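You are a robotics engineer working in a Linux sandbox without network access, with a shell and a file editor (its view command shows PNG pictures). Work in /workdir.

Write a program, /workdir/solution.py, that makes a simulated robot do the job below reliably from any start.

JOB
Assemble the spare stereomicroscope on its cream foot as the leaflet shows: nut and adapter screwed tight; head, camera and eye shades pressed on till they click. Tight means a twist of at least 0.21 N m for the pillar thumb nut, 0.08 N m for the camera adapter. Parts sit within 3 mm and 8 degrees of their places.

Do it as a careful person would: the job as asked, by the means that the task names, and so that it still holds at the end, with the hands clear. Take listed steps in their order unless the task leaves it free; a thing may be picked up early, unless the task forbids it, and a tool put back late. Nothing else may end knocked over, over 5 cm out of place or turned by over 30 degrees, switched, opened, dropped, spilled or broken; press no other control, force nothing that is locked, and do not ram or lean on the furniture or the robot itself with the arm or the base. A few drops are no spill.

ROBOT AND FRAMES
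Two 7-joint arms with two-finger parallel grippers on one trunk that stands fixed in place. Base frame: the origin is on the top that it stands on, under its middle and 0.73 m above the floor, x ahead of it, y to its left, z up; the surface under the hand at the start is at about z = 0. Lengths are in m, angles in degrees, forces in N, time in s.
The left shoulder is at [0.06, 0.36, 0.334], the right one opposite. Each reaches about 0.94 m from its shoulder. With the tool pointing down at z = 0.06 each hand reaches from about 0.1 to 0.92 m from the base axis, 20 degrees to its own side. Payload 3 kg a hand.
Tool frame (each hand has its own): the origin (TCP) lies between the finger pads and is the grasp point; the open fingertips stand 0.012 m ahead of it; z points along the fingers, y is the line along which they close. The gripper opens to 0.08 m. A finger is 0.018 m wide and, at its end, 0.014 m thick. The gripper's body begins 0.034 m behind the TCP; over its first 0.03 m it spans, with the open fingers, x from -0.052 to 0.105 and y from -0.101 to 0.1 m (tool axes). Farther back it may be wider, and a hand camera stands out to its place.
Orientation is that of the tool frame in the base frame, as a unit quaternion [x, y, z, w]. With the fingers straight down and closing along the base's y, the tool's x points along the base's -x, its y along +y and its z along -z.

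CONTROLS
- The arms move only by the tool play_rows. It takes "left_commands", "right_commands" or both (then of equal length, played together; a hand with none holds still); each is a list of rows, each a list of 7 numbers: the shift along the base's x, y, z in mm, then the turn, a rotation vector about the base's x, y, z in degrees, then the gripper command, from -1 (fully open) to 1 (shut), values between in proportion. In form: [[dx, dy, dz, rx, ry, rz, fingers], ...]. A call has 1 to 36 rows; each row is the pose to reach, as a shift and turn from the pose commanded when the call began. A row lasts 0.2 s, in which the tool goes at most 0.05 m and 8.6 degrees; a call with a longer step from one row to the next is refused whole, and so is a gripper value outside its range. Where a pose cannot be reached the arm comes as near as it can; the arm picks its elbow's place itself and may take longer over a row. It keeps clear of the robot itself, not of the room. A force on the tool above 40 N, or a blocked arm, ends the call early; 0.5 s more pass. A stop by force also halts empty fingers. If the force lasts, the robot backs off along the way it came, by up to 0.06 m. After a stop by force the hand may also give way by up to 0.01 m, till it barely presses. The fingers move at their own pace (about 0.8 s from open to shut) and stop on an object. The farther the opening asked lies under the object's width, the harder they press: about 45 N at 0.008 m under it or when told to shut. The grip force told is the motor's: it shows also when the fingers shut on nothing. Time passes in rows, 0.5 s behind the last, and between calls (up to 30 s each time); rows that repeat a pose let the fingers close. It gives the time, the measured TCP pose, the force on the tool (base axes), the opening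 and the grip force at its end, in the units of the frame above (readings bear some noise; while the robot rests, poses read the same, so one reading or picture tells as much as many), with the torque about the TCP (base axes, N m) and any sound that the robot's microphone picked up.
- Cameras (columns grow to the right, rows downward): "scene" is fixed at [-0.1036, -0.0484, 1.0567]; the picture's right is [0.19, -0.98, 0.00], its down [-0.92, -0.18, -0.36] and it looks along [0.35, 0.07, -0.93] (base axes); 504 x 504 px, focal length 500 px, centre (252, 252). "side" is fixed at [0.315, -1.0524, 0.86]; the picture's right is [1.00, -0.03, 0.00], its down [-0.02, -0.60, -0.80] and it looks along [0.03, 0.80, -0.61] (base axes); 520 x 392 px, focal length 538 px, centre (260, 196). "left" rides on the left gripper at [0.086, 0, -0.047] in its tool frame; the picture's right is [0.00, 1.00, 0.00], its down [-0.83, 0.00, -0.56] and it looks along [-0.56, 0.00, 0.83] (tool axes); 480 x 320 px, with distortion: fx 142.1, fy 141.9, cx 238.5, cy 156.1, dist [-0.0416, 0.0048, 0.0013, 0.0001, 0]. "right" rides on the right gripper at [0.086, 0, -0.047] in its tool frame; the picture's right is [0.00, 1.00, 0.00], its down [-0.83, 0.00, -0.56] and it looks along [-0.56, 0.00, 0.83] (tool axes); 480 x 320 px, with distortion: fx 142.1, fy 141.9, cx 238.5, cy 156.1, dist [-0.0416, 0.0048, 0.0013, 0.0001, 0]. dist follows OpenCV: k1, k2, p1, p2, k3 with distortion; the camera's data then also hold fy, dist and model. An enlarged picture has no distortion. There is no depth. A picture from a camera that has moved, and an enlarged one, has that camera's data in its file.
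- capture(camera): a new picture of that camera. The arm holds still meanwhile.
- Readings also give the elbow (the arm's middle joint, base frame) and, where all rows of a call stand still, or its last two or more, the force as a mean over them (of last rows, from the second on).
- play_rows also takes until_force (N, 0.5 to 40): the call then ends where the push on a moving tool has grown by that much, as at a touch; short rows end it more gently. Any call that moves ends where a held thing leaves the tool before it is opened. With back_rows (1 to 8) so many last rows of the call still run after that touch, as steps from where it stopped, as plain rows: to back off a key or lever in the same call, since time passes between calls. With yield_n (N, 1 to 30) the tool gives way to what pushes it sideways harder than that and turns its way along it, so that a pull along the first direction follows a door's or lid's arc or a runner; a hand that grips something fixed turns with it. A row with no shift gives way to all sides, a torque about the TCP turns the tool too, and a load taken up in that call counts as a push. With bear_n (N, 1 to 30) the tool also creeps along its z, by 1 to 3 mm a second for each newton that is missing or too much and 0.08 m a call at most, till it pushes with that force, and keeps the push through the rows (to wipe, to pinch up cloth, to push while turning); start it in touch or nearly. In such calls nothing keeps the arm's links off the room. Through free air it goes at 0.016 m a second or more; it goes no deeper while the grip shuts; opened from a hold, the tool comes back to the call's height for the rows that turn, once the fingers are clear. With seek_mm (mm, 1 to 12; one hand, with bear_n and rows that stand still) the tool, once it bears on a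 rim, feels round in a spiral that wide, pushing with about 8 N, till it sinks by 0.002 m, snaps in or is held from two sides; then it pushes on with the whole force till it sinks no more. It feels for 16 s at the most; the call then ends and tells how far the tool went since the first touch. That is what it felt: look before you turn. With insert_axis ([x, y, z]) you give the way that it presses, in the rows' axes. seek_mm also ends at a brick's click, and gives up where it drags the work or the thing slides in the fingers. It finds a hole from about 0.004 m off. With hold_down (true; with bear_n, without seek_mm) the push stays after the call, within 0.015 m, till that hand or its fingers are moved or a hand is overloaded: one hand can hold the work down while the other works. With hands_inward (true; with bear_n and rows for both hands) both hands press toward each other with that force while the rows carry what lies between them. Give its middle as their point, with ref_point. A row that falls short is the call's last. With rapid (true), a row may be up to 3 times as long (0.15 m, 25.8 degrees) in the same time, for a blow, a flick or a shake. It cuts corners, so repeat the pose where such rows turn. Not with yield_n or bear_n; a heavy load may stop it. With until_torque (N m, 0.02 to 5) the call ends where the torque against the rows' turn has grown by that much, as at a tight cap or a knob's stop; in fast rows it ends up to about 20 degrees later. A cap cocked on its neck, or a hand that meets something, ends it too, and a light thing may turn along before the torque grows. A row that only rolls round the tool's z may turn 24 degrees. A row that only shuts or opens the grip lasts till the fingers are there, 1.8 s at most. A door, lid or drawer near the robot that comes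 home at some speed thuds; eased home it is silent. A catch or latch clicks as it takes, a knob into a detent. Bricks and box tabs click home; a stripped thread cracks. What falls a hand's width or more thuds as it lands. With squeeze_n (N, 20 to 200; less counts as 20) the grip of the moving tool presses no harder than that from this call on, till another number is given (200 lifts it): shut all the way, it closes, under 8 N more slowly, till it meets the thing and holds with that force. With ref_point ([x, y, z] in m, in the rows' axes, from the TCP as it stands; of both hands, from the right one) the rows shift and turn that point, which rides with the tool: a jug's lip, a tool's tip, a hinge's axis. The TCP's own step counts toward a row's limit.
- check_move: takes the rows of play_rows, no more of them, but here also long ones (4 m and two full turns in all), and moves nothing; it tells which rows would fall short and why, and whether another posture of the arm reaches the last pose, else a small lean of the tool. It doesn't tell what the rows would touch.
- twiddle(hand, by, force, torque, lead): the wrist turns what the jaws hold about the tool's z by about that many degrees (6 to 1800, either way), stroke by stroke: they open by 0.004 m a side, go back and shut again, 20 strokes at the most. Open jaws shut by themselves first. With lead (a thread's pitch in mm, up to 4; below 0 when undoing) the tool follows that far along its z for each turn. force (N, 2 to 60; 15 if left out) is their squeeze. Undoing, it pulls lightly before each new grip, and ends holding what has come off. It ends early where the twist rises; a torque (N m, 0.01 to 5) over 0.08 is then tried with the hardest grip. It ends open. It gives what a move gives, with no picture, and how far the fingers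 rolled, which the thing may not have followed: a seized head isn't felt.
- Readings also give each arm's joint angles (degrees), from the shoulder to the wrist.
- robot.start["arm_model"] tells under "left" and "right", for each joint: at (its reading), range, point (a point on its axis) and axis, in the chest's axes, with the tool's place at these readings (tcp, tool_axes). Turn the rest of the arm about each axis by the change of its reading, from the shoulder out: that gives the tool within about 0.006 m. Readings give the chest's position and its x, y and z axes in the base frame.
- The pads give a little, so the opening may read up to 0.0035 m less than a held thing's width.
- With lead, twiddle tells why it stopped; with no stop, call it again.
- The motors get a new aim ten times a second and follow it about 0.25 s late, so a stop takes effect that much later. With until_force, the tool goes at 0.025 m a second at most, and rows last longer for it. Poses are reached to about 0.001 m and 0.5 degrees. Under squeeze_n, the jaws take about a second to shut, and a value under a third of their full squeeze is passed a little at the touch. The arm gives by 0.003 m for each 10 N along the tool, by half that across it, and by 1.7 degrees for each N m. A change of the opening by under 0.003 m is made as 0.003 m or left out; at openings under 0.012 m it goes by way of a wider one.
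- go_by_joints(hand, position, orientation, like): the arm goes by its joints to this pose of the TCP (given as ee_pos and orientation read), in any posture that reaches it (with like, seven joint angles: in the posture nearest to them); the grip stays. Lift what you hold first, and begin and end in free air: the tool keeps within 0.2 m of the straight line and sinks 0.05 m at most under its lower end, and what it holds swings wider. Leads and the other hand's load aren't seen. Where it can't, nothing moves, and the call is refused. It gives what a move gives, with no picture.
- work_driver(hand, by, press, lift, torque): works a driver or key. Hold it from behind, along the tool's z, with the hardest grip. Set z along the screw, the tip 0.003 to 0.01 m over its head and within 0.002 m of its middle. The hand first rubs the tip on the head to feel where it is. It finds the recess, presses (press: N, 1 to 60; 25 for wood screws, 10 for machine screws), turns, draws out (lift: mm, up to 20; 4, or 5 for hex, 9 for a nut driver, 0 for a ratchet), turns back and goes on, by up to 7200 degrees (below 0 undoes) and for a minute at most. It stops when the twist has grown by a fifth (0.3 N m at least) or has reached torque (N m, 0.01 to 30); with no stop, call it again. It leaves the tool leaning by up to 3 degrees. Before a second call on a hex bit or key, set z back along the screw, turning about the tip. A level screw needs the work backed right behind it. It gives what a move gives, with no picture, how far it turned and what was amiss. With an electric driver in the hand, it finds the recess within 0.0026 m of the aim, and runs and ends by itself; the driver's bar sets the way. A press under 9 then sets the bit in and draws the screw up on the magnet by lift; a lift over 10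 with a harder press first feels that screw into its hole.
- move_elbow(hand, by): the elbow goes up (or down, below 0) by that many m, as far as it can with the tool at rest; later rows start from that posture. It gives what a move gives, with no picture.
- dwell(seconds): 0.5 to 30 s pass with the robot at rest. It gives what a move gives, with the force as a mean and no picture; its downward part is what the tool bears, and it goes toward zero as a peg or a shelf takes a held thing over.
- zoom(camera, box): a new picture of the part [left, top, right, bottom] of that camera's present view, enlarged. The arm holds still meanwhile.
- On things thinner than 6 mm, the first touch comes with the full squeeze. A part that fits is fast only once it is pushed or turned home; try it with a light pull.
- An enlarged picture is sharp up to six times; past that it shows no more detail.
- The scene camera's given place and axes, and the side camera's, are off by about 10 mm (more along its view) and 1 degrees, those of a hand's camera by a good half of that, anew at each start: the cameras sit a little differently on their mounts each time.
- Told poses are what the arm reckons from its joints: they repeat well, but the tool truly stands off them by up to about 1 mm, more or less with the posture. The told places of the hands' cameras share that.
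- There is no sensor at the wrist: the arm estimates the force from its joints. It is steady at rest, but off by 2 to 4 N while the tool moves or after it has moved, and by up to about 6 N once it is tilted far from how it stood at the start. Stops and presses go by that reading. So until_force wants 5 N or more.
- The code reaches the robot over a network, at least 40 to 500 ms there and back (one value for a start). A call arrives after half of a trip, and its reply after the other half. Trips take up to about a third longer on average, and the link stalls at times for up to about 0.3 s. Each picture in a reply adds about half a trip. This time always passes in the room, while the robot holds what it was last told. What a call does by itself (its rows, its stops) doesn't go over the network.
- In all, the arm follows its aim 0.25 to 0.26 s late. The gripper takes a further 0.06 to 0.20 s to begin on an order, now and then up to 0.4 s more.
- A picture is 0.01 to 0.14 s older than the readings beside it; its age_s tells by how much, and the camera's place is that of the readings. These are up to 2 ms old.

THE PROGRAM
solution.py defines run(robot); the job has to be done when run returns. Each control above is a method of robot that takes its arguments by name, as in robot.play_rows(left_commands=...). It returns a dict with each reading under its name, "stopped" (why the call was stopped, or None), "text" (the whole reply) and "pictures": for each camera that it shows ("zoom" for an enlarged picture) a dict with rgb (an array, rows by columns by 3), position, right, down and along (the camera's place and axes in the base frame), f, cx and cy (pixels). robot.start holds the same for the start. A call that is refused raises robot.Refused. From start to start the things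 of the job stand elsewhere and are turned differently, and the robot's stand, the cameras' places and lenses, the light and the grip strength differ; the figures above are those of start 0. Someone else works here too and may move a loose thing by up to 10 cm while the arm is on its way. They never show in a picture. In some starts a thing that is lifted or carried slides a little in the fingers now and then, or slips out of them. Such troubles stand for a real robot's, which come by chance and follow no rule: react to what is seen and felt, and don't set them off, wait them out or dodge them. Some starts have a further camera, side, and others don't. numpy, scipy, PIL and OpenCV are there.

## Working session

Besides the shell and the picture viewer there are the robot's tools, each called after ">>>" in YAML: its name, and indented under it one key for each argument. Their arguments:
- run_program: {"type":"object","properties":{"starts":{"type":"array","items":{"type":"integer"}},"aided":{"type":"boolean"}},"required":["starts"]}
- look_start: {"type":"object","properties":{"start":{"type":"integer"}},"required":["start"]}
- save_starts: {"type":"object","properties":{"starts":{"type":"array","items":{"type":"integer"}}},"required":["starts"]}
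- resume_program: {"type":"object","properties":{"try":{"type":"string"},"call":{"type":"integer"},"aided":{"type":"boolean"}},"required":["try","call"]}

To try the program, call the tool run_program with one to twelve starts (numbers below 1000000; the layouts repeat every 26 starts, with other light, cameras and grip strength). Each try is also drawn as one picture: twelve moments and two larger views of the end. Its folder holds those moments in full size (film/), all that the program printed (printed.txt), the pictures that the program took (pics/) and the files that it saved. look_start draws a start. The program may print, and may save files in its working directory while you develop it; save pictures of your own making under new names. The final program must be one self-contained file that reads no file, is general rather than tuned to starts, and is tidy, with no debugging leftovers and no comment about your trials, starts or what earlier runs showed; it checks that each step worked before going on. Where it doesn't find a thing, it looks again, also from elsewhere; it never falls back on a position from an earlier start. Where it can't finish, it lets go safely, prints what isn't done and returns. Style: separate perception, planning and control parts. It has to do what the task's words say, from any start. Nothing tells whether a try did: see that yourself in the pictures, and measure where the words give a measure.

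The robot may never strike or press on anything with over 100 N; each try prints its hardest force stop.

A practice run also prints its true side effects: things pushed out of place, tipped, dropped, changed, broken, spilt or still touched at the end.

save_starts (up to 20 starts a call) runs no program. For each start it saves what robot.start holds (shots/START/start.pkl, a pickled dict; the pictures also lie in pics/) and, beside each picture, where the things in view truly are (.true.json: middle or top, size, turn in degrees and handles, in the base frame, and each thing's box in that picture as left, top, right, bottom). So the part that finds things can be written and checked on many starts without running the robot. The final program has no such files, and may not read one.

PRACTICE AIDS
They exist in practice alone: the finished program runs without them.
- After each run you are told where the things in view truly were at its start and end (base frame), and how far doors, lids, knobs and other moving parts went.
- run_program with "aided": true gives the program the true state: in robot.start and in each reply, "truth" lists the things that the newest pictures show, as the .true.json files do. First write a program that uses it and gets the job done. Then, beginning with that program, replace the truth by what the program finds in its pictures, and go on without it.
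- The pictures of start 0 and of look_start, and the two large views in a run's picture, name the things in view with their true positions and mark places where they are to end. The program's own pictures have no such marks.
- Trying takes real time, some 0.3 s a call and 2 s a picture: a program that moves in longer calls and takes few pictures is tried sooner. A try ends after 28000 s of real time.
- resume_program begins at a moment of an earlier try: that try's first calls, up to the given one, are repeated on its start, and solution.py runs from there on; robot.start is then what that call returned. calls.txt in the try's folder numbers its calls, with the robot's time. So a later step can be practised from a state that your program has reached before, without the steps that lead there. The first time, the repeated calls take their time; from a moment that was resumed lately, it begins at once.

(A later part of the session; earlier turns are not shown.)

```bash
cd /workdir && cat src/k_handler.py
```

```text
# ======================================================================================
# Control: taking, fitting, pressing and screwing
# ======================================================================================

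class Handler:
    """Does the hands' work, and checks by look and feel that each piece of it came off."""

    def __init__(self, mover, observer):
        self.mover, self.observer, self.bench, self.link = mover, observer, mover.bench, mover.link

    def measure(self, views, part, step):
        if part is self.bench.perched:
            self.observer.find_on_seat(views[-1], step)
        else:
            self.observer.find_loose(views, part, 0.015 if len(views) == 1 else 0)

    def reach(self, hand, grip, approach, part, step):
        """Puts the open fingers round a part, after measuring it from afar and from close by."""
        arm, way = self.mover.arms[hand], approach.way
        arm.asked_opening = min(grip.width + approach.dock.gape, FULLY_OPEN)
        self.mover.arrive(hand, approach)
        views = [self.observer.look(hand, part.centre, part.kind.radius + 0.025)]
        self.measure(views, part, step)
        tool = part.pose @ approach.turn @ grip.tool
        hover = ((transform(part.pose, part.kind.hull) - tool[:3, 3]) @ way).max() + 0.028
        arm.move(along(tool, way, hover))
        views.append(self.observer.look(hand, part.centre, part.kind.radius + 0.01))
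        self.measure(views, part, step)
        tool = part.pose @ approach.turn @ grip.tool
        arm.move(arm.steered(along(tool, way, hover - 0.008)))
        arm.touch(tool, 8, 0.005)
        if gap(arm.pose, tool) > 4 * MM:
            raise Trouble(f"the fingers met something on their way to the {part.kind.name}")

    def grasp(self, hand, grip, name):
        arm = self.mover.arms[hand]
        opening = arm.asked_opening
        arm.close()
        if not arm.grasps(grip.width):
            closed = arm.opening
            arm.open(opening)
            raise Trouble(f"the fingers closed to {closed / MM:.0f} mm, which does not fit the {name}")

    def pick(self, transfer, part, step):
        hand, arm = transfer.hand, self.mover.arms[transfer.hand]
        self.reach(hand, transfer.grip, transfer.pick, part, step)
        in_tool = inverse(arm.pose) @ part.pose @ transfer.pick.turn
        self.grasp(hand, transfer.grip, part.kind.name)
        self.bench.forget(part)
        self.mover.loads[hand] = Load(part, transfer.grip, in_tool, transfer.place)
        self.mover.withdraw(hand)

    def check_hold(self, hand):
        load = self.mover.loads[hand]
        if not self.mover.arms[hand].grasps(load.grip.width):
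            raise Trouble(f"the {load.part.kind.name} is no longer between the fingers")

    def release(self, hand, gape):
        self.mover.arms[hand].open(self.mover.arms[hand].opening + gape)
        self.mover.loads[hand] = None
        self.mover.withdraw(hand)

    def set_down(self, hand):
        """Leaves the held part on the table, at the place planned for it."""
        arm, load = self.mover.arms[hand], self.mover.loads[hand]
        self.mover.arrive(hand, load.place)
        self.check_hold(hand)
        self.observer.look(hand, transform(arm.pose @ load.in_tool, load.part.kind.centre), load.part.kind.radius + 0.015)
        pose = load.place.dock.pose @ load.place.turn
        tool = pose @ inverse(load.in_tool)
        arm.move(along(tool, UP, 0.015))
        arm.touch(along(tool, UP, -0.008), 6)
        load.part.pose = pose
        self.bench.loose.append(load.part)
        self.release(hand, load.place.dock.gape)

    def aim_at_seat(self, hand, step, height):
        """The tool pose that holds the load so many mm above its seat."""
        load = self.mover.loads[hand]
        return self.bench.seat(step) @ load.place.turn @ mm(z=height) @ inverse(load.in_tool)

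    def height(self, hand, step):
        """How many mm the load is above its seat."""
        return (inverse(self.bench.seat(step)) @ self.mover.arms[hand].pose @ self.mover.loads[hand].in_tool)[2, 3] / MM

    def bring(self, hand, step):
        """Holds the load just short of its parent, in line with its seat."""
        arm, load = self.mover.arms[hand], self.mover.loads[hand]
        self.mover.arrive(hand, load.place)
        self.check_hold(hand)
        mouth = transform(self.bench.seat(step), (0, 0, step.entry * MM))
        views = [self.observer.look(hand, mouth - 0.02 * UP, 0.1)]
        self.observer.find_assembly(views[0])
        self.observer.find_seat(views, step, True)
        arm.move(self.aim_at_seat(hand, step, step.entry + 16))
        mouth = transform(self.bench.seat(step), (0, 0, (step.entry - 10) * MM))
        held = transform(arm.pose @ load.in_tool, step.kind.centre)
        views.append(self.observer.look(hand, (mouth + held) / 2, step.kind.radius + 0.02))
        self.observer.find_seat(views, step, False)
        self.check_hold(hand)
        for height in (9, 4):
            arm.move(arm.steered(self.aim_at_seat(hand, step, step.entry + height)))

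    def insert(self, hand, step):
        """Pushes the load lightly onto its parent, and feels for the hole if it meets a rim."""
        arm, way = self.mover.arms[hand], self.bench.seat(step)[:3, 2]
        goal, enough = (step.stop, 60) if step.action == "slide" else (-5, step.stop + 2.5)
        for attempt in range(3):
            if attempt:
                arm.seek(-way)
            arm.touch(self.aim_at_seat(hand, step, goal), 7, 0.002)
            self.check_hold(hand)
            if self.height(hand, step) < enough:
                return
        raise Trouble(f"the {step.kind.name} stays {self.height(hand, step):.0f} mm above its seat")

    def press(self, hand, step, clicks):
        """Pushes harder and harder till there have been more clicks than `clicks`."""
        for force in np.append(np.arange(10, step.effort, 4), [step.effort] * 2):
            if self.link.clicks == clicks:
                self.mover.arms[hand].feel(self.aim_at_seat(hand, step, -14), float(force), 0.002)
        if self.link.clicks == clicks:
            raise Trouble(f"the {step.kind.name} did not click")

    def mount(self, hand, step):
        """Fits the load and lets go of it."""
        self.bring(hand, step)
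        clicks = self.link.clicks
        self.insert(hand, step)
        if step.action == "press":
            self.press(hand, step, clicks)
        self.release(hand, self.mover.loads[hand].place.dock.gape)

    def inspect(self, hand, step):
        """Looks at this step's part on its parent. Returns its pose relative to its seat."""
        centre = transform(self.bench.seat(step), step.kind.centre)
        self.observer.find_on_seat(self.observer.look(hand, centre, step.kind.radius + 0.035), step)
        return inverse(self.bench.seat(step)) @ self.bench.perched.pose

    def steady_head(self, hand, grip, approach):
        """Takes hold of the head from the side and swings it to its place."""
        arm, head = self.mover.arms[hand], self.bench.find(HEAD)
        arm.asked_opening = min(grip.width + approach.dock.gape, FULLY_OPEN)
        self.mover.arrive(hand, approach)
        tool = head.pose @ grip.tool
        arm.move(along(tool, approach.way, 0.03))
        arm.touch(tool, 7)
        if gap(arm.pose, tool) > 4 * MM:
            raise Trouble("the fingers met something on their way to the head")
        self.grasp(hand, grip, head.kind.name)
        self.mover.steadying = hand
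        swing = head.pose @ turn(z=-self.bench.head_turn) @ inverse(head.pose)
        arm.follow([head.pose @ turn(z=-angle) @ inverse(head.pose) @ arm.aim
                    for angle in np.linspace(0, self.bench.head_turn, int(abs(self.bench.head_turn) / 3) + 2)[1:]])
        self.bench.move_from(head, swing)
        self.bench.head_turn, self.mover.exits[hand] = 0.0, swing @ self.mover.exits[hand]

    def free_head(self):
        hand, self.mover.steadying = self.mover.steadying, None
        if hand:
            self.release(hand, 0.02)

    def screw(self, hand, approach, step):
        """Turns a part that sits on its thread till the twist has risen to the step's effort."""
        arm = self.mover.arms[hand]
        self.reach(hand, SCREWING_GRIPS[step.kind], approach, self.bench.perched, step)
        height = (inverse(self.bench.seat(step)) @ self.bench.perched.pose)[2, 3] / MM
        degrees = 360 * (np.clip(height, 0, step.stop) / step.pitch + 2.5)
        calls = int(degrees / 900) + 1
        tight = any(arm.twiddle(float(degrees / calls), step.effort, step.pitch) for _ in range(calls))
        self.mover.withdraw(hand)
        self.free_head()
        return tight
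```

```bash
cd /workdir && cat src/b_xkit.py src/g_bench.py
```

```text
# Each paint against the bench's wood, in logarithms: red to green, blue to green, how far these may stray,
# and the least and the greatest brightness.
PAINTS = dict(cream=(-0.21, 0.23, 0.15, -0.3, 3), black=(-0.2, 0.25, 0.32, -3, 0.05),
              metal=(-0.23, 0.29, 0.25, -3, 3), glass=(-0.38, 0.43, 0.3, -3, 3), blue=(-0.55, 0.8, 0.3, -3, 3),
              green=(-0.88, 0, 0.4, -3, 3), red=(0.6, 0.22, 0.45, -3, 3), yellow=(-0.05, -0.2, 0.45, -3, 3))
GROUNDS = dict(wood=(0, 0, 0.1, -0.8, 3), mat=(-0.68, 0.54, 0.1, -0.9, 3), line=(-0.52, 0.46, 0.1, -0.45, 3))


@dataclass(eq=False)
class Grip:
    tool: np.ndarray        # the tool's pose in the part's frame
    width: float
    cost: float


def grips(width, heights, pitches=(0,), yaws=(0,), at=(0, 0), back=0.0, cost=0.0):
    """Grips across a part. A pitch above 0 leans the hand away from its camera; `back` draws it out a little."""
    return [Grip(mm(*at, height) @ turn(z=yaw) @ turn(y=pitch) @ mm(z=back) @ FINGERS_DOWN, width * MM,
                 cost + abs(pitch) / 20 + 0.3 * rank)
            for rank, height in enumerate(heights) for pitch in pitches for yaw in yaws]


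@dataclass(eq=False)
class Kind:
    """A sort of part. Its frame stands under the hole or shank by which it is fitted, with z as in the assembly."""
    name: str
    solids: list
    grips: list = field(default_factory=list)
    period: float = 0.0     # the least turn about z that makes no difference; 0 for a round part
    usual_rest: int = 0

    def turns(self, step=15):
        """The turns about z, at least `step` apart, that make no difference."""
        return [turn(z=angle) for angle in np.arange(0, 360, self.period or step)]

    @cached_property
    def hull(self):
        return np.concatenate([solid.corners() for solid in self.solids])

    @cached_property
    def outline(self):
        """A few of the hull's points, spread over it."""
        corners = self.hull[ConvexHull(self.hull).vertices]
        return corners[::len(corners) // 40 + 1]

    @cached_property
    def centre(self):
        return (self.hull.min(axis=0) + self.hull.max(axis=0)) / 2

    @cached_property
    def radius(self):
        return np.linalg.norm(self.hull - self.centre, axis=1).max()

    @cached_property
    def grain(self):
        return np.clip(self.radius / 18, 1.6 * MM, 5 * MM)

    @cached_property
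    def skin(self):
        """Points spread over the faces, and the number of each one's paint."""
        patches = [solid.skin(self.grain) for solid in self.solids]
        paints = [list(PAINTS).index(solid.paint) for solid in self.solids]
        return np.concatenate(patches), np.repeat(paints, [len(patch) for patch in patches])

    @cached_property
    def rests(self):
        """The ways in which the part can stay on a table, with its centre over the origin; upright comes first."""
        faces = ConvexHull(self.hull - self.centre).equations
        footings = -faces[:, :3] * faces[:, 3:]
        stable = (footings @ faces[:, :3].T + faces[:, 3]).max(axis=1) < 0.02 * MM
        downs = [-UP]
        for down in faces[stable][np.argsort(-faces[stable, 3]), :3]:
            down = down if self.period else np.array([-np.hypot(*down[:2]), 0, down[2]])
            if all(angle_between(down, other) > 25 for other in downs):
                downs.append(down)
        tilts = [turn(*unit(np.cross(down, -UP) + (0, 1e-9, 0)) * angle_between(down, -UP)) for down in downs]
        return [shift(*-transform(t, self.centre)[:2], -transform(t, self.hull)[:, 2].min()) @ t for t in tilts]


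LEANS = (0, 15, -15, 30, -25, 42, 51)
TUBES = [mm(side * 30, -19.4, 42) @ turn(x=30) for side in (1, -1)]
AXLES = [mm(z=26) @ turn(y=side * 90) for side in (1, -1)]

ARM_BASES = [solid.moved(mm(60, side * 360)) for side in (1, -1) for solid in (
    rod("cream", 10, 0, 20, core=(74, 85), at=mm(-70)), rod("cream", 72, 0, 60, core=(40, 0), at=mm(-40)),
    rod("cream", 64, 60, 140, core=(20, 0), at=mm(-20)), rod("cream", 57, 140, 330))]
STAND = Kind("robot's stand", [rod("black", 49, 0, 88), rod("black", 1, 87, 110, core=(96, 27), at=mm(-22)),
                               rod("black", 26, 0, 900, at=mm(-14, 0, 108) @ turn(y=-9)), *ARM_BASES])
EASEL = Kind("leaflet", [
    rod("cream", 1, -4, 0, core=(149, 210), at=mm(z=4) @ turn(y=-61) @ mm(150)),
    rod("metal", 1, 0, 3, core=(94, 210), at=mm(95))], period=360)
FOOT = Kind("microscope foot", [
    rod("cream", 15.5, 0, 15.6, bevel=1, core=(56.8, 71.8)),
    rod("cream", 8, 15.6, 18.5, core=(57.6, 45.7), at=mm(y=-26.8)),
    tube("cream", 28.8, 28.9, 18.4, 18.5, at=mm(y=-27)),
    rod("cream", 4, 15.6, 65, core=(14.9, 11.9), at=mm(y=57)),
    rod("metal", 1, 65, 136.4, core=(10.8, 7.8), at=mm(y=57)),
    rod("metal", 4.7, 136.4, 150.5, at=mm(y=57)),
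    *(rod("metal", 2.1, 18.5, 30.2, at=mm(side * 50, -19)) for side in (1, -1))], period=360)
DISC = Kind("stage disc", [rod("cream", 28, 0, 8.8)], grips(55.5, (17.2, 18.5), LEANS))
CLIP = Kind("stage clip", [rod("metal", 8.5, 0, 17.7, bevel=0.8), rod("metal", 0.1, 6.1, 7.1, core=(13.9, 3.4), at=mm(22))],
            grips(17, (16.5, 18), LEANS, (0, 180)) + grips(17, (21,), LEANS[:3], range(15, 360, 30), cost=1), period=360)
COLLAR = Kind("stop collar", [Solid("black", (0.1, 0), (5.5, 0), (5.5, 23.8), (1.2, 23.8), (0.1, 22.6), core=(12.8, 9.8))],
              grips(30.6, (26,), LEANS) + grips(36.6, (26,), LEANS, (90,)), period=180)
FOCUS_ARM = Kind("focus arm", [
    Solid("cream", (0.1, 0), (8, 0), (8, 47.6), (0.1, 47.6), core=(12.2, 9.2)),
    rod("cream", 2, 16.5, 32.9, core=(12.8, 18.7), at=mm(y=-36.2)),
    tube("cream", 26.6, 29.8, 18.9, 33.7, at=mm(y=-84)),
    rod("cream", 1, 0, 16.5, core=(8, 4), at=mm(y=-49)),
    rod("metal", 3, -38, 38, at=AXLES[0]), rod("metal", 9.2, -21.9, 21.9, at=AXLES[0])],
    grips(29.6, (33,), LEANS, (90, -90), at=(0, -36)) + grips(34.4, (48,), LEANS, (0, 180), cost=1)
    + grips(59.6, (31,), LEANS, (90, -90), at=(0, -84), cost=3), period=360)
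NUT = Kind("pillar thumb nut", [rod("black", 15.1, 0, 19, bevel=1.5)], grips(31, (16.5,), LEANS))
WHEEL = Kind("focus wheel", [rod("blue", 18.6, 0, 19.8, bevel=1.5), rod("metal", 9, 19.8, 20)],
             grips(37, (18,), (45, 30, 15, 0, -15), cost=0))
LIGHT = Kind("light ring", [
    Solid("black", (19.3, 0), (25.5, 0), (25.5, 21.5), (29.3, 21.5), (29.3, 35), (20.7, 35), (19.3, 33.4)),
    tube("yellow", 28.8, 29.4, 24.9, 31.2)], grips(58.5, (37,), LEANS))
OBJECTIVE = Kind("zoom objective", [
    rod("black", 18.7, 0, 43), tube("red", 18.2, 18.8, 3.4, 7.4), rod("cream", 26, 43, 52.7),
    rod("metal", 21.3, 52.7, 87, bevel=1.5), rod("glass", 14.9, 87, 87.1)], grips(43, (77,), LEANS))
ZOOM_RING = Kind("zoom ring", [tube("black", 22.7, 27.8, 0, 19.8)], grips(55.5, (18,), LEANS))
HEAD = Kind("binocular head", [
    rod("cream", 9.8, 13.8, 38.7, core=(35, 18)), tube("cream", 22, 26, 0, 13.8),
    rod("metal", 8.8, 38.7, 51.6, bevel=1, at=mm(y=12.1)), rod("glass", 6.8, 51.6, 51.7, at=mm(y=12.1)),
    *(tube("black", 11.3, 13.8, 3, 23.8, at=pose) for pose in TUBES)],
    grips(55.6, (40,), (0,), (0, 180)), period=360)
ADAPTER = Kind("camera adapter", [rod("metal", 14.2, 0, 31.7), rod("black", 10.8, 31.7, 41, bevel=1)],
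               grips(28.5, (21,), (-45, -60, -75, -90, 75, 90), back=4), usual_rest=1)
CAMERA = Kind("camera", [rod("black", 19.9, 0, 9.5), rod("red", 21.9, 9.5, 33.7, bevel=2), rod("glass", 13, 33.7, 33.9)],
              grips(43.8, (26,), LEANS))
EYEPIECE = Kind("eyepiece", [
    rod("metal", 10, 0, 19.3), rod("black", 14.3, 19.3, 41.2), tube("cream", 13.8, 14.4, 20.7, 22.8),
    rod("black", 12, 41.2, 49, bevel=1.2), rod("glass", 9, 49, 49.1)], grips(28, (37,), LEANS))
SHADE = Kind("eye shade", [Solid("green", (12.3, 0), (15.6, 0), (15.6, 8.2), (18, 17.2), (15.4, 17.2), (12.3, 8.2))],
             grips(36, (16,), LEANS))


@dataclass(eq=False)
class Step:
    """How one part is fitted. Heights are in mm above its seat."""
    kind: Kind
    parent: Kind            # the part that takes it
    seat: np.ndarray        # its pose in the parent's frame
    entry: float            # the height at which it first meets its parent
    action: str = "set"     # set, slide, press or screw
    stop: float = 0.0       # the height down to which a light push has to bring it
    effort: float = 0.0     # the hardest push in N, or the twist in N m
    pitch: float = 0.0      # of a thread, in mm
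    which: int = 0          # of two parents of one kind


LEAFLET = [
    Step(DISC, FOOT, mm(0, -27, 16), 4, stop=2),
    *(Step(CLIP, FOOT, mm(side * 50, -19, 19.5) @ turn(z=90 + side * 90), 12, stop=2) for side in (1, -1)),
    Step(COLLAR, FOOT, mm(0, 57, 66), 86, "slide", 28),
    Step(FOCUS_ARM, FOOT, mm(0, 57, 90), 62, stop=4),
    Step(NUT, FOCUS_ARM, mm(z=48), 14, "screw", 7.8, effort=0.36, pitch=1.25),
    *(Step(WHEEL, FOCUS_ARM, axle @ mm(z=23), 15) for axle in AXLES),
    Step(LIGHT, FOCUS_ARM, mm(0, -84, 12.3), 22, stop=4),
    Step(OBJECTIVE, LIGHT, mm(z=-8), 43, stop=4),
    Step(ZOOM_RING, OBJECTIVE, mm(z=54), 34, stop=4),
    Step(HEAD, OBJECTIVE, mm(z=74), 14, "press", 5, effort=32),
    Step(ADAPTER, HEAD, mm(0, 12.1, 38.7), 13, "screw", 4.3, effort=0.22, pitch=1.0),
    Step(CAMERA, ADAPTER, mm(z=31.7), 10, "press", 5.5, effort=30),
    *(Step(EYEPIECE, HEAD, pose @ mm(z=4.5), 20, stop=1) for pose in TUBES),
    *(Step(SHADE, EYEPIECE, mm(z=41.2), 8, "press", 2, effort=22, which=which) for which in (0, 1))]

SCREWING_GRIPS = {NUT: grips(31, (16.5,))[0], ADAPTER: grips(28.5, (27,))[0]}
STEADYING_GRIPS = [grip for side in (1, -1) for pitch in (-90, -80, -70, -60)
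                   for grip in grips(58, (25,), (pitch,), (90 + side * 90,), (side * 38, 0), cost=pitch / 10 + 4.5)]

# ======================================================================================
# Planning: what is on the bench, and how a part gets from one place to another
# ======================================================================================

@dataclass(eq=False)
class Part:
    kind: Kind
    pose: np.ndarray

    @property
    def centre(self):
        return transform(self.pose, self.kind.centre)

    @property
    def solids(self):
        return placed(self.kind.solids, self.pose)

    def overlaps(self, other):
        """Whether the two parts' ground plans cut each other by more than a little."""
        plans = [cv2.convexHull(np.float32(transform(p.pose, p.kind.hull)[:, :2] / MM)) for p in (self, other)]
        return cv2.intersectConvexConvex(*plans)[0] > 0.15 * min(map(cv2.contourArea, plans))

    @property
    def blocks(self):
        return [block_round(solid) for solid in self.solids if solid.top - solid.bottom > 0.5 * MM]


def joined(parts, frame=np.eye(4)):
    """Several parts taken as one."""
    solids = placed([solid for part in parts for solid in part.solids], inverse(frame))
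    return Part(Kind("assembly", solids, period=360), frame)


@dataclass
class Bench:
    room: list = field(default_factory=list)        # walls, and what has not been looked at
    fixtures: list = field(default_factory=lambda: [Part(STAND, np.eye(4))])
    fitted: list = field(default_factory=list)      # the foot, and the parts on it in the leaflet's order
    loose: list = field(default_factory=list)
    perched: Part = None                            # a part that sits on its parent but is not home yet
    head_turn: float = 0.0                          # how far the head is turned from its place

    @property
    def foot(self):
        return self.fitted[0]

    def parts(self, *without):
        return [part for part in self.fixtures + self.fitted + self.loose + [self.perched] if part not in (*without, None)]

    def blocks(self, *without):
        return self.room + [block for part in self.parts(*without) for block in part.blocks]

    def find(self, kind, which=0):
        return [part for part in self.fitted if part.kind is kind][which]

    def parent(self, step):
        return self.find(step.parent, step.which)

    def seat(self, step):
        return self.parent(step).pose @ step.seat

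    def level(self, kind):
        """How many loose fits lie between the foot and a part on it."""
        return 0 if kind is FOOT else 1 + self.level(next(step.parent for step in LEAFLET if step.kind is kind))

    def forget(self, part):
        self.loose = [other for other in self.loose if other is not part]
        self.perched = None if part is self.perched else self.perched

    def move_from(self, part, change):
        """Moves a fitted part, and all that were put on after it."""
        for later in filter(None, self.fitted[self.fitted.index(part):] + [self.perched]):
            later.pose = change @ later.pose

    def reseat(self):
        """Puts the fitted parts where they belong on the foot."""
        for part, step in zip(self.fitted[1:], LEAFLET):
            part.pose = self.seat(step) @ turn(z=self.head_turn if step.kind is HEAD else 0)


@dataclass
class Dock:
    """A place where a part is taken or left: its pose, the turns that make no difference, and the straight way out."""
    pose: np.ndarray
    turns: list
    way: np.ndarray
    length: float
    gape: float             # how much wider than the part the fingers are there
    depth: float = 0.0      # how near to the pose the hand goes
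    hull: np.ndarray = None     # points on a part that may as well be drawn out along the fingers

    def ways(self, tool, obstacles):
        """The ways out for a tool pose, each with its cost."""
        if abs(tool[:3, 1] @ self.way) < 0.3:
            yield 0.0, self.way
        if self.hull is not None and -0.98 < tool[2, 2] < -0.4:
            swept = self.hull - np.linspace(0.01, self.length, 8)[:, None, None] * tool[:3, 2]
            if obstacles.clearance(swept, 0.0).min() > 4 * MM:
                yield 1.0, -tool[:3, 2]


def table_dock(part):
    return Dock(part.pose, part.kind.turns(), UP, 0.1, 14 * MM, hull=transform(part.pose, part.kind.outline))


def seat_dock(step, seat):
    return Dock(seat, step.kind.turns(), seat[:3, 2], step.entry * MM + 0.06, 10 * MM,
                step.stop * MM if step.action == "slide" else 0.0)


@dataclass
class Approach:
    """How one arm comes to a dock with a certain grip."""
    cost: float
    dock: Dock
    turn: np.ndarray        # the one chosen of the dock's turns
    way: np.ndarray
    posture: np.ndarray     # at the far end of the way
    inner: np.ndarray       # and at the dock


@dataclass
class Transfer:
    cost: float
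    hand: str
    grip: Grip
    pick: Approach
    place: Approach


def best_approach(planner, grip, dock):
    """The least awkward way to bring a grip to a dock, or None."""
    balls = hand_balls(min(grip.width + dock.gape, FULLY_OPEN))
    body, fingers = balls[:len(HAND_BALLS)], balls[len(HAND_BALLS):]
    options = []
    for choice in dock.turns:
        tool = dock.pose @ choice @ grip.tool
        if tool[2, 2] > 0.3 or planner.hand_clearance(along(tool, dock.way, dock.depth), balls) < 0.2 * MM:
            continue
        for cost, way in dock.ways(tool, planner.obstacles):
            path = [along(tool, way, length) for length in np.linspace(dock.length, dock.depth, 7)]
            body_room = planner.hand_clearance(path, body).min()
            finger_room = planner.hand_clearance(path[:-1] + [along(path[-1], way, 5 * MM)], fingers).min()
            if body_room > 3 * MM and finger_room > 1.5 * MM:
                cost += 4 * shortfall(body_room, 0.025) + 3 * shortfall(finger_room, 0.008)
                options.append((cost, choice, way, path))
    best = None
    for crowding, choice, way, path in sorted(options, key=lambda option: option[0]):
        if best and crowding > best.cost - 0.5:
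            break
        strain, postures = planner.best_run(path)
        if crowding + strain < (best.cost if best else np.inf) and (
                strain < 3 or max(map(len, Router(planner, PARKED, postures[0], balls).seedling(postures[0]))) > 5):
            best = Approach(crowding + strain, dock, choice, way, postures[0], postures[-1])
    return best


def best_turning(planner, step, part):
    """The best approach to screw a part down, if the hand has room to turn all round; else None."""
    grip, dock = SCREWING_GRIPS[step.kind], seat_dock(step, part.pose)
    sweep = [part.pose @ choice @ mm(z=-step.stop) @ grip.tool for choice in dock.turns]
    return best_approach(planner, grip, dock) if planner.hand_clearance(sweep, HAND_BALLS).min() > 3 * MM else None


def steadying_options(planners, head):
    """The ways to take the head from its side: cost, hand, grip and approach."""
    for (hand, planner), grip in itertools.product(planners.items(), STEADYING_GRIPS):
        approach = best_approach(planner, grip, Dock(head.pose, [np.eye(4)], -(head.pose @ grip.tool)[:3, 2], 0.05, 0.02))
        if approach:
            yield approach.cost + grip.cost, hand, grip, approach


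def best_transfer(planners, choices, source, targets, penalty):
    """The hand and the grip that best suit the source and one of the targets, which are listed by preference; or None.
    `penalty` rates a hand and a grip by past trouble."""
    found = []
    for cost, hand, grip in sorted(((grip.cost + penalty(hand, grip), hand, grip) for grip in choices for hand in planners),
                                   key=lambda option: option[0]):
        if len(found) > 20 or any(cost > transfer.cost - 1 for transfer in found):
            break
        pick = best_approach(planners[hand], grip, source)
        place = pick and next(filter(None, (best_approach(planners[hand], grip, target) for target in targets)), None)
        if place:
            found.append(Transfer(cost + pick.cost + place.cost, hand, grip, pick, place))
    return min(found, key=lambda transfer: transfer.cost, default=None)


def pinch(points, tool):
    """What the pads meet of a part's points: the middle, the width, and how many mm the contacts are from the
    pads' edges. None if the contacts do not face each other."""
    x, y, z = transform(inverse(tool), points).T
    inset = np.minimum(9 * MM - np.abs(x), 11 * MM - np.abs(z - MM))
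    if not (inset > 2 * MM).any():
        return None
    low, high = y[inset > -3 * MM].min(), y[inset > -3 * MM].max()
    contacts = [(inset > 2 * MM) & (np.abs(y - side) < 1.2 * MM) for side in (low, high)]
    if not all(contact.any() for contact in contacts) or np.hypot(*(
            along[contacts[0]].mean() - along[contacts[1]].mean() for along in (x, z))) > 4 * MM:
        return None
    return (low + high) / 2, high - low, min(inset[contact].max() for contact in contacts) / MM


@cache
def spare_grips(kind):
    """Grips from all round a part, some of them with the fingertips only, for moving it about the table."""
    points, itself = np.vstack([kind.skin[0], kind.hull]), Obstacles(Part(kind, np.eye(4)).blocks)
    faces = [np.eye(4)]
    if kind.period:
        faces = [turn(z=angle) for angle in range(0, int(kind.period), 90)] + [turn(x=90), turn(x=-90)]
    found = []
    for face, pitch, back, aside in itertools.product(faces, range(-180, 180, 10), range(0, 36, 5), (0, -6, 6)):
        tool = shift(*kind.centre) @ face @ turn(y=pitch) @ mm(aside, 0, back) @ FINGERS_DOWN
        middle, width, inset = pinch(points, tool) or (0, 0, 0)
        tool, balls = tool @ shift(y=middle), hand_balls(width + 14 * MM)
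        if 0.012 < width < 0.064 and itself.clearance(carried(tool, balls), balls[:, 3]) > 3 * MM:
            found.append(Grip(tool, width, 11 - min(inset, 7) + np.hypot(aside, back) / 10))
    return found


def free_spots(bench):
    """Places on the table that both hands reach, the roomiest first and well apart."""
    spots = np.array([(x, y, 0.04) for x in np.arange(0.2, 0.56, 0.02) for y in np.arange(-0.4, 0.41, 0.02)])
    room = Obstacles(bench.blocks()).clearance(spots[:, None], 0.06) - 0.1 * np.abs(spots[:, 1]) ** 2
    chosen = []
    for spot in spots[np.argsort(-room)][:np.count_nonzero(room > 0)]:
        if all(np.linalg.norm(spot[:2] - other) > 0.12 for other in chosen):
            chosen.append(spot[:2])
    return chosen[:6]


def spot_dock(spot, kind, rest):
    turns = [inverse(rest) @ turn(z=angle) @ rest @ own for angle in range(0, 360, 15)
             for own in (kind.turns(180) if abs(rest[2, 2]) < 0.9 else [np.eye(4)])]
    return Dock(shift(*spot) @ rest, turns, UP, 0.1, 14 * MM)
```

```bash
cd /workdir && cat src/f_control.py src/i_mover.py dev/log.py
```

```text
# ======================================================================================
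# Control: one arm with its gripper
# ======================================================================================

FULLY_OPEN = 0.08


class Link:
    """Passes calls to the robot, keeps its newest readings and counts the clicks that it hears."""

    def __init__(self, robot):
        self.robot, self.reading, self.clicks = robot, robot.start, 0

    def call(self, name, **arguments):
        try:
            reply = getattr(self.robot, name)(**arguments)
        except self.robot.Refused as refusal:
            raise Trouble(f"{name} was refused: {refusal}") from refusal
        if "left_ee_pos" in reply:
            self.reading = reply
        self.clicks += any(sound in str(reply.get("heard")) for sound in ("snap", "click"))
        return reply


class Arm:
    """Moves one arm by rows and keeps track of the pose that it was last told."""

    def __init__(self, link, hand):
        self.link, self.hand = link, hand
        self.kinematics = Kinematics(hand, link.robot.start)
        self.aim = self.pose
        self.asked_opening = FULLY_OPEN

    def read(self, name):
        return np.array(self.link.reading[f"{self.hand}_{name}"], float)

    @property
    def pose(self):
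        pose = shift(*self.read("ee_pos"))
        pose[:3, :3] = Rotation.from_quat(self.read("orientation")).as_matrix()
        return pose

    @property
    def posture(self):
        return self.read("joint angles")

    @property
    def opening(self):
        return float(self.read("width"))

    @property
    def force(self):
        return self.read("wrist_force")

    def play(self, path, **options):
        """Plays up to 36 poses as rows. Returns the reply, with "halt": why it ended early, or None."""
        fingers = 1 - 2 * self.asked_opening / FULLY_OPEN
        rows = [[*(pose - self.aim)[:3, 3] / MM, *rotation_between(self.aim, pose), fingers] for pose in path]
        reply = self.link.call("play_rows", **{f"{self.hand}_commands": np.round(rows, 4).tolist()}, **options)
        reply["halt"] = reply["stopped"] or next((key for key in reply if "out of reach" in key), None)
        if "bear_n" in options or "yield_n" in options or (reply["halt"] and "until_force" not in options):
            self.aim = self.pose
        elif reply["halt"]:
            self.aim = min(fine_path([self.aim, *path], 0.2 * MM), key=lambda pose: gap(pose, self.pose))
        else:
            self.aim = path[-1]
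        return reply

    def follow(self, path, **options):
        """Goes along a path of any length; raises Trouble if it is held up."""
        path = fine_path([self.aim, *path], 0.048, 8.4)[1:]
        for chunk in np.array_split(np.array(path), (len(path) + 35) // 36):
            halt = self.play(list(chunk), **options)["halt"]
            if halt:
                raise Trouble(f"the {self.hand} arm was held up: {halt}")

    def move(self, pose, step=0.03, **options):
        self.follow(fine_path([self.aim, pose], step, 7.0)[1:], **options)

    def steered(self, pose):
        """The aim that takes the tool to a pose if it goes on lagging behind its aim as it does now."""
        aim = turn(*rotation_between(self.pose, self.aim)) @ pose
        aim[:3, 3] = pose[:3, 3] + (self.aim - self.pose)[:3, 3]
        return aim

    def take_posture(self, posture):
        """Swings the elbow round to a posture that holds the tool where it is."""
        if np.abs(posture - self.posture).max() > 4:
            reply = self.link.call("go_by_joints", hand=self.hand, position=self.aim[:3, 3].tolist(), like=posture.tolist(),
                                   orientation=Rotation.from_matrix(self.aim[:3, :3]).as_quat().tolist())
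            if reply["stopped"]:
                self.aim = self.pose
                raise Trouble(f"the {self.hand} arm was held up: {reply['stopped']}")

    def feel(self, pose, force, step=0.003):
        """Goes slowly toward a pose till the push has grown by `force`. Returns the reply."""
        aim = self.steered(pose)
        return self.play(fine_path([self.aim, aim], max(step, gap(self.aim, aim) / 35))[1:], until_force=force)

    def touch(self, pose, force, step=0.003):
        """Feels toward a pose till it is reached or a second stop at the same place shows something in the way."""
        for attempt in range(5):
            before = self.pose
            if not self.feel(pose, force, step)["halt"] or (attempt and gap(before, self.pose) < 1.5 * MM):
                return

    def seek(self, way, force=8):
        """Bears along a direction and feels round for the hole."""
        self.play([self.aim] * 2, bear_n=force, seek_mm=3, insert_axis=way.tolist())

    def twiddle(self, degrees, torque, pitch):
        """Screws down what lies between the jaws. Tells whether the torque was reached."""
        reply = self.link.call("twiddle", hand=self.hand, by=degrees, force=25, torque=torque, lead=pitch)
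        self.aim, self.asked_opening = self.pose, self.opening
        return "torque asked for" in (reply["stopped"] or "")

    def open(self, opening=FULLY_OPEN):
        self.asked_opening = min(opening, FULLY_OPEN)
        self.play([self.aim])

    def close(self):
        self.asked_opening = 0.0
        self.play([self.aim] * 3, squeeze_n=60)

    def grasps(self, width):
        return -4.5 * MM < self.opening - width < 2 * MM

# ======================================================================================
# Control: taking the arms through the room
# ======================================================================================

@dataclass
class Load:
    part: Part
    grip: Grip
    in_tool: np.ndarray     # the part's pose in the tool frame
    place: Approach         # where it is to go


def other_hand(hand):
    return HANDS[1 - HANDS.index(hand)]


class Mover:
    """Routes one arm at a time through free air. The other one is parked first, unless it is steadying the work."""

    def __init__(self, link, bench):
        self.link, self.bench = link, bench
        self.arms = {hand: Arm(link, hand) for hand in HANDS}
        self.loads = dict.fromkeys(HANDS)
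        self.exits = dict.fromkeys(HANDS)       # for a hand in a dock, the pose from which it went in
        self.steadying = None

    def planner(self, hand, *without, other_posture=None):
        """A planner for one arm. Unless told otherwise, the other one is taken to be parked if it need not stay."""
        other = self.arms[other_hand(hand)]
        if other_posture is None:
            other_posture = other.posture if other.hand == self.steadying else PARKED
        frames, gripper = other.kinematics.frames(other_posture), hand_balls(other.opening)
        centres = np.vstack([link_centres(frames, other.kinematics.side), carried(frames[-1], gripper)])
        posts = [post(x, y, r, z - r, z + r) for (x, y, z), r in zip(centres, np.append(LINK_RADII, gripper[:, 3]))]
        return Planner(self.arms[hand].kinematics, self.bench.blocks(*without) + posts)

    def planners(self, *without):
        return {hand: self.planner(hand, *without) for hand in HANDS if hand != self.steadying}

    def balls(self, hand):
        arm, load = self.arms[hand], self.loads[hand]
        balls = hand_balls(max(arm.opening, arm.asked_opening))
        if load is None:
            return balls
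        hull = transform(load.in_tool, load.part.kind.outline)
        return np.vstack([balls, np.column_stack([hull, np.full(len(hull), 3 * MM)])])

    def route(self, hand, posture):
        """Takes an arm to a posture. Tells whether there was a free way."""
        arm = self.arms[hand]
        planner = self.planner(hand, other_posture=self.arms[other_hand(hand)].posture)
        stages = Router(planner, arm.posture, posture, self.balls(hand)).way()
        for path, end in stages or ():
            arm.follow(path)
            arm.take_posture(end)
        return bool(stages)

    def park(self, hand):
        arm = self.arms[hand]
        if gap(arm.pose, arm.kinematics.tool(PARKED)) > 0.03 and not self.route(hand, PARKED):
            raise Trouble(f"the {hand} arm has no free way to its parking place")

    def make_room(self, hand):
        if other_hand(hand) != self.steadying:
            self.park(other_hand(hand))

    def arrive(self, hand, approach):
        """Takes a hand to the far end of a dock."""
        self.make_room(hand)
        if not self.route(hand, approach.posture):
            raise Trouble(f"the {hand} arm has no free way")
        self.exits[hand] = self.arms[hand].aim

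    def withdraw(self, hand):
        """Takes a hand straight out of its dock, slowly at first and without turning it."""
        arm, exit = self.arms[hand], self.exits[hand]
        if exit is not None:
            end = arm.aim.copy()
            end[:3, 3] = exit[:3, 3]
            near = blend(arm.aim, end, min(0.03 / max(gap(arm.aim, end), 1e-6), 1))
            arm.follow(fine_path([arm.aim, near], 0.008)[1:] + fine_path([near, end])[1:])
            self.exits[hand] = None

    def visit(self, hand, poses):
        """Goes to the least awkward of some tool poses in free air. Tells whether one could be reached."""
        self.make_room(hand)
        planner, now, options = self.planner(hand), self.arms[hand].posture, []
        for pose in poses:
            if planner.hand_clearance(pose, self.balls(hand)) > 0.025:
                cost, postures = planner.best_run([pose])
                options += [(cost + np.abs(postures[0] - now).max() / 200, postures[0])] if cost < 6 else []
        return any(self.route(hand, posture) for _, posture in sorted(options, key=lambda o: o[0])[:3])


# ---- development logging ----
import pickle,time,sys,traceback
np.set_printoptions(suppress=True,linewidth=220,precision=2)
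def tw(T): t=twist_between(np.eye(4),T); return np.append(t[:3]/MM,np.degrees(t[3:])).round(1)
LOG=[]; NC=[0]; FULL=open('detail.txt','w'); SHEETS=[]; JOB=[None]
def say(*a): print(*a,file=FULL,flush=True)
_print=print
def print(*a,**k):
    if 'file' not in k: _print('!!',*a,file=FULL,flush=True)
    _print(*a,**k)
_vi=View.__init__
def _init(s,picture,pose,cover=(),wood=None):
    _vi(s,picture,pose,cover,wood); s.id=len(LOG)
    LOG.append(dict(tag=f'{len(LOG)}',jpg=cv2.imencode('.png',picture['rgb'])[1],f=s.focal,cx=s.centre[0],cy=s.centre[1],pose=pose,items={},wood=wood,known=picture.get('known'),call=NC[0],fits=[]))
View.__init__=_init
_rel=relocate
def relocate(views,part,doubt,frame=None,reach=0.0,swings=(0,),axes=((1,0,0),(0,1,0))):
    f=_rel(views,part,doubt,frame,reach,swings,axes); who=sys._getframe(1).f_code.co_name
    if who not in('sharpen',):
        fr=shift(*part.centre) if frame is None else frame
        say(f'    v{views[-1].id}',who,part.kind.name,tw(inverse(fr)@f.pose@inverse(part.pose)@fr),round(f.support,2),'col %.2f'%views[-1].colour_match(part) if who=='bears_out' else '')
        e=LOG[views[-1].id]; e['fits'].append((who,part.kind.name,part.pose.copy(),f.pose.copy(),f.support,frame))
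        if part.kind.name!='assembly': e['items'][part.kind.name]=f.pose
    return f
_call=Link.call
def call(s,name,**kw):
    NC[0]+=1
    try: r=_call(s,name,**kw)
    except Trouble as t: say('      #',NC[0],t); raise
    std=('stops so far','head pan, tilt','arm_model','stopped','text','t','pictures','truth','halt')
    ex={k:v for k,v in r.items() if k not in std and not any(k.endswith(e) for e in('ee_pos','orientation','wrist_force','wrist_torque','width','gripper_force','joint angles','elbow','chest position','chest axes',"tool's z of",'of its own','mean force','pressing with')) and not k.startswith('stopped in')}
    st=r.get('stopped') or ''
    if 'changed by as much' in st: st=''
    if ex or st: say('      #',NC[0],name,st[:160],ex)
    return r
Link.call=call
def wrap_method(cls,name,before=None,after=None):
    orig=getattr(cls,name)
    def f(s,*a,**k):
        if before: before(s,*a,**k)
        r=orig(s,*a,**k)
        if after: after(s,r,*a,**k)
        return r
    setattr(cls,name,f)
CUR=[None]
def where(arm):
    j=JOB[0]; load=j.mover.loads[arm.hand]
    if load and CUR[0] and j.mover.exits[arm.hand] is not None: return tw(inverse(j.bench.seat(CUR[0])@load.place.turn)@arm.pose@load.in_tool)
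    return ''
wrap_method(Arm,'feel',after=lambda s,r,pose,force,*a: say('    feel',NC[0],force,'HALT' if r['halt'] else 'free',where(s) if len(where(s)) else tw(inverse(pose)@s.pose),s.force))
wrap_method(Arm,'seek',after=lambda s,r,*a: say('    seek',NC[0],where(s),s.force))
wrap_method(Arm,'close',after=lambda s,r: say('    closed',NC[0],round(s.opening*1000,1),s.read('gripper_force')))
def start_step(s,step):
    CUR[0]=step; say('== step',LEAFLET.index(step),step.kind.name,'call',NC[0],'t',s.mover.link.reading['t'],'foot',tw(s.bench.foot.pose)[[0,1,5]],'head',round(s.bench.head_turn,1))
wrap_method(Job,'do',before=start_step)
wrap_method(Handler,'pick',before=lambda s,T,part,step: say('  pick',T.hand,(part.centre*1000).round(),'up %.2f'%part.pose[2,2],'grip',tw(T.grip.tool@FINGERS_DOWN),'cost %.1f %.1f %.1f'%(T.cost,T.pick.cost,T.place.cost),T.pick.posture.round(),T.place.posture.round()))
wrap_method(Handler,'steady_head',before=lambda s,h,g,a: say('  steady',h,tw(g.tool@FINGERS_DOWN),round(a.cost,1),a.posture.round()))
wrap_method(Handler,'screw',before=lambda s,h,a,*r: say('  screw',h,round(a.cost,1),a.posture.round()))
wrap_method(Handler,'set_down',before=lambda s,h: say('  set down',h,tw(s.mover.loads[h].place.dock.pose)))
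wrap_method(Observer,'find_on_seat',after=lambda s,r,view,step: say('  ON SEAT',step.kind.name,tw(inverse(s.bench.seat(step))@s.bench.perched.pose)))
wrap_method(Surveyor,'calibrate',after=lambda s,r,h: say('cal',h,tw(s.cameras[h].correction),tw(s.bench.foot.pose)))
def loose(s,r,*a): say('loose',len(s.bench.loose),[(p.kind.name,*(p.centre[:2]*1000).round().astype(int).tolist()) for p in s.bench.loose if not a or p.pose[2,2]<.9],'missing',[k.name for k in s.missing()],'top',s.top.ravel(),'easel',[tw(p.pose)[[0,1,5]] for p in s.bench.fixtures[1:]])
wrap_method(Surveyor,'explore',after=loose); wrap_method(Surveyor,'update',after=loose)
wrap_method(Mover,'route',after=lambda s,r,h,q: (not r or np.abs(s.arms[h].posture-q).max()>6) and say('  ROUTE',h,r,s.arms[h].posture.round(),q.round()))
def run(robot):
    j=JOB[0]=Job(robot); t=time.process_time()
    try: j.run()
    except Exception: print(traceback.format_exc()[-1500:])
    finally:
        pickle.dump(LOG,open('log.pkl','wb')); b=j.bench
        pickle.dump(dict(fitted=[(p.kind.name,p.pose) for p in b.fitted],loose=[(p.kind.name,p.pose) for p in b.loose],fixtures=[(p.kind.name,p.pose) for p in b.fixtures],top=j.surveyor.top,cor={h:c.correction for h,c in j.observer.cameras.items()}),open('state.pkl','wb'))
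        print('calls',NC[0],'t',j.mover.link.reading['t'],'cpu',round(time.process_time()-t))
```

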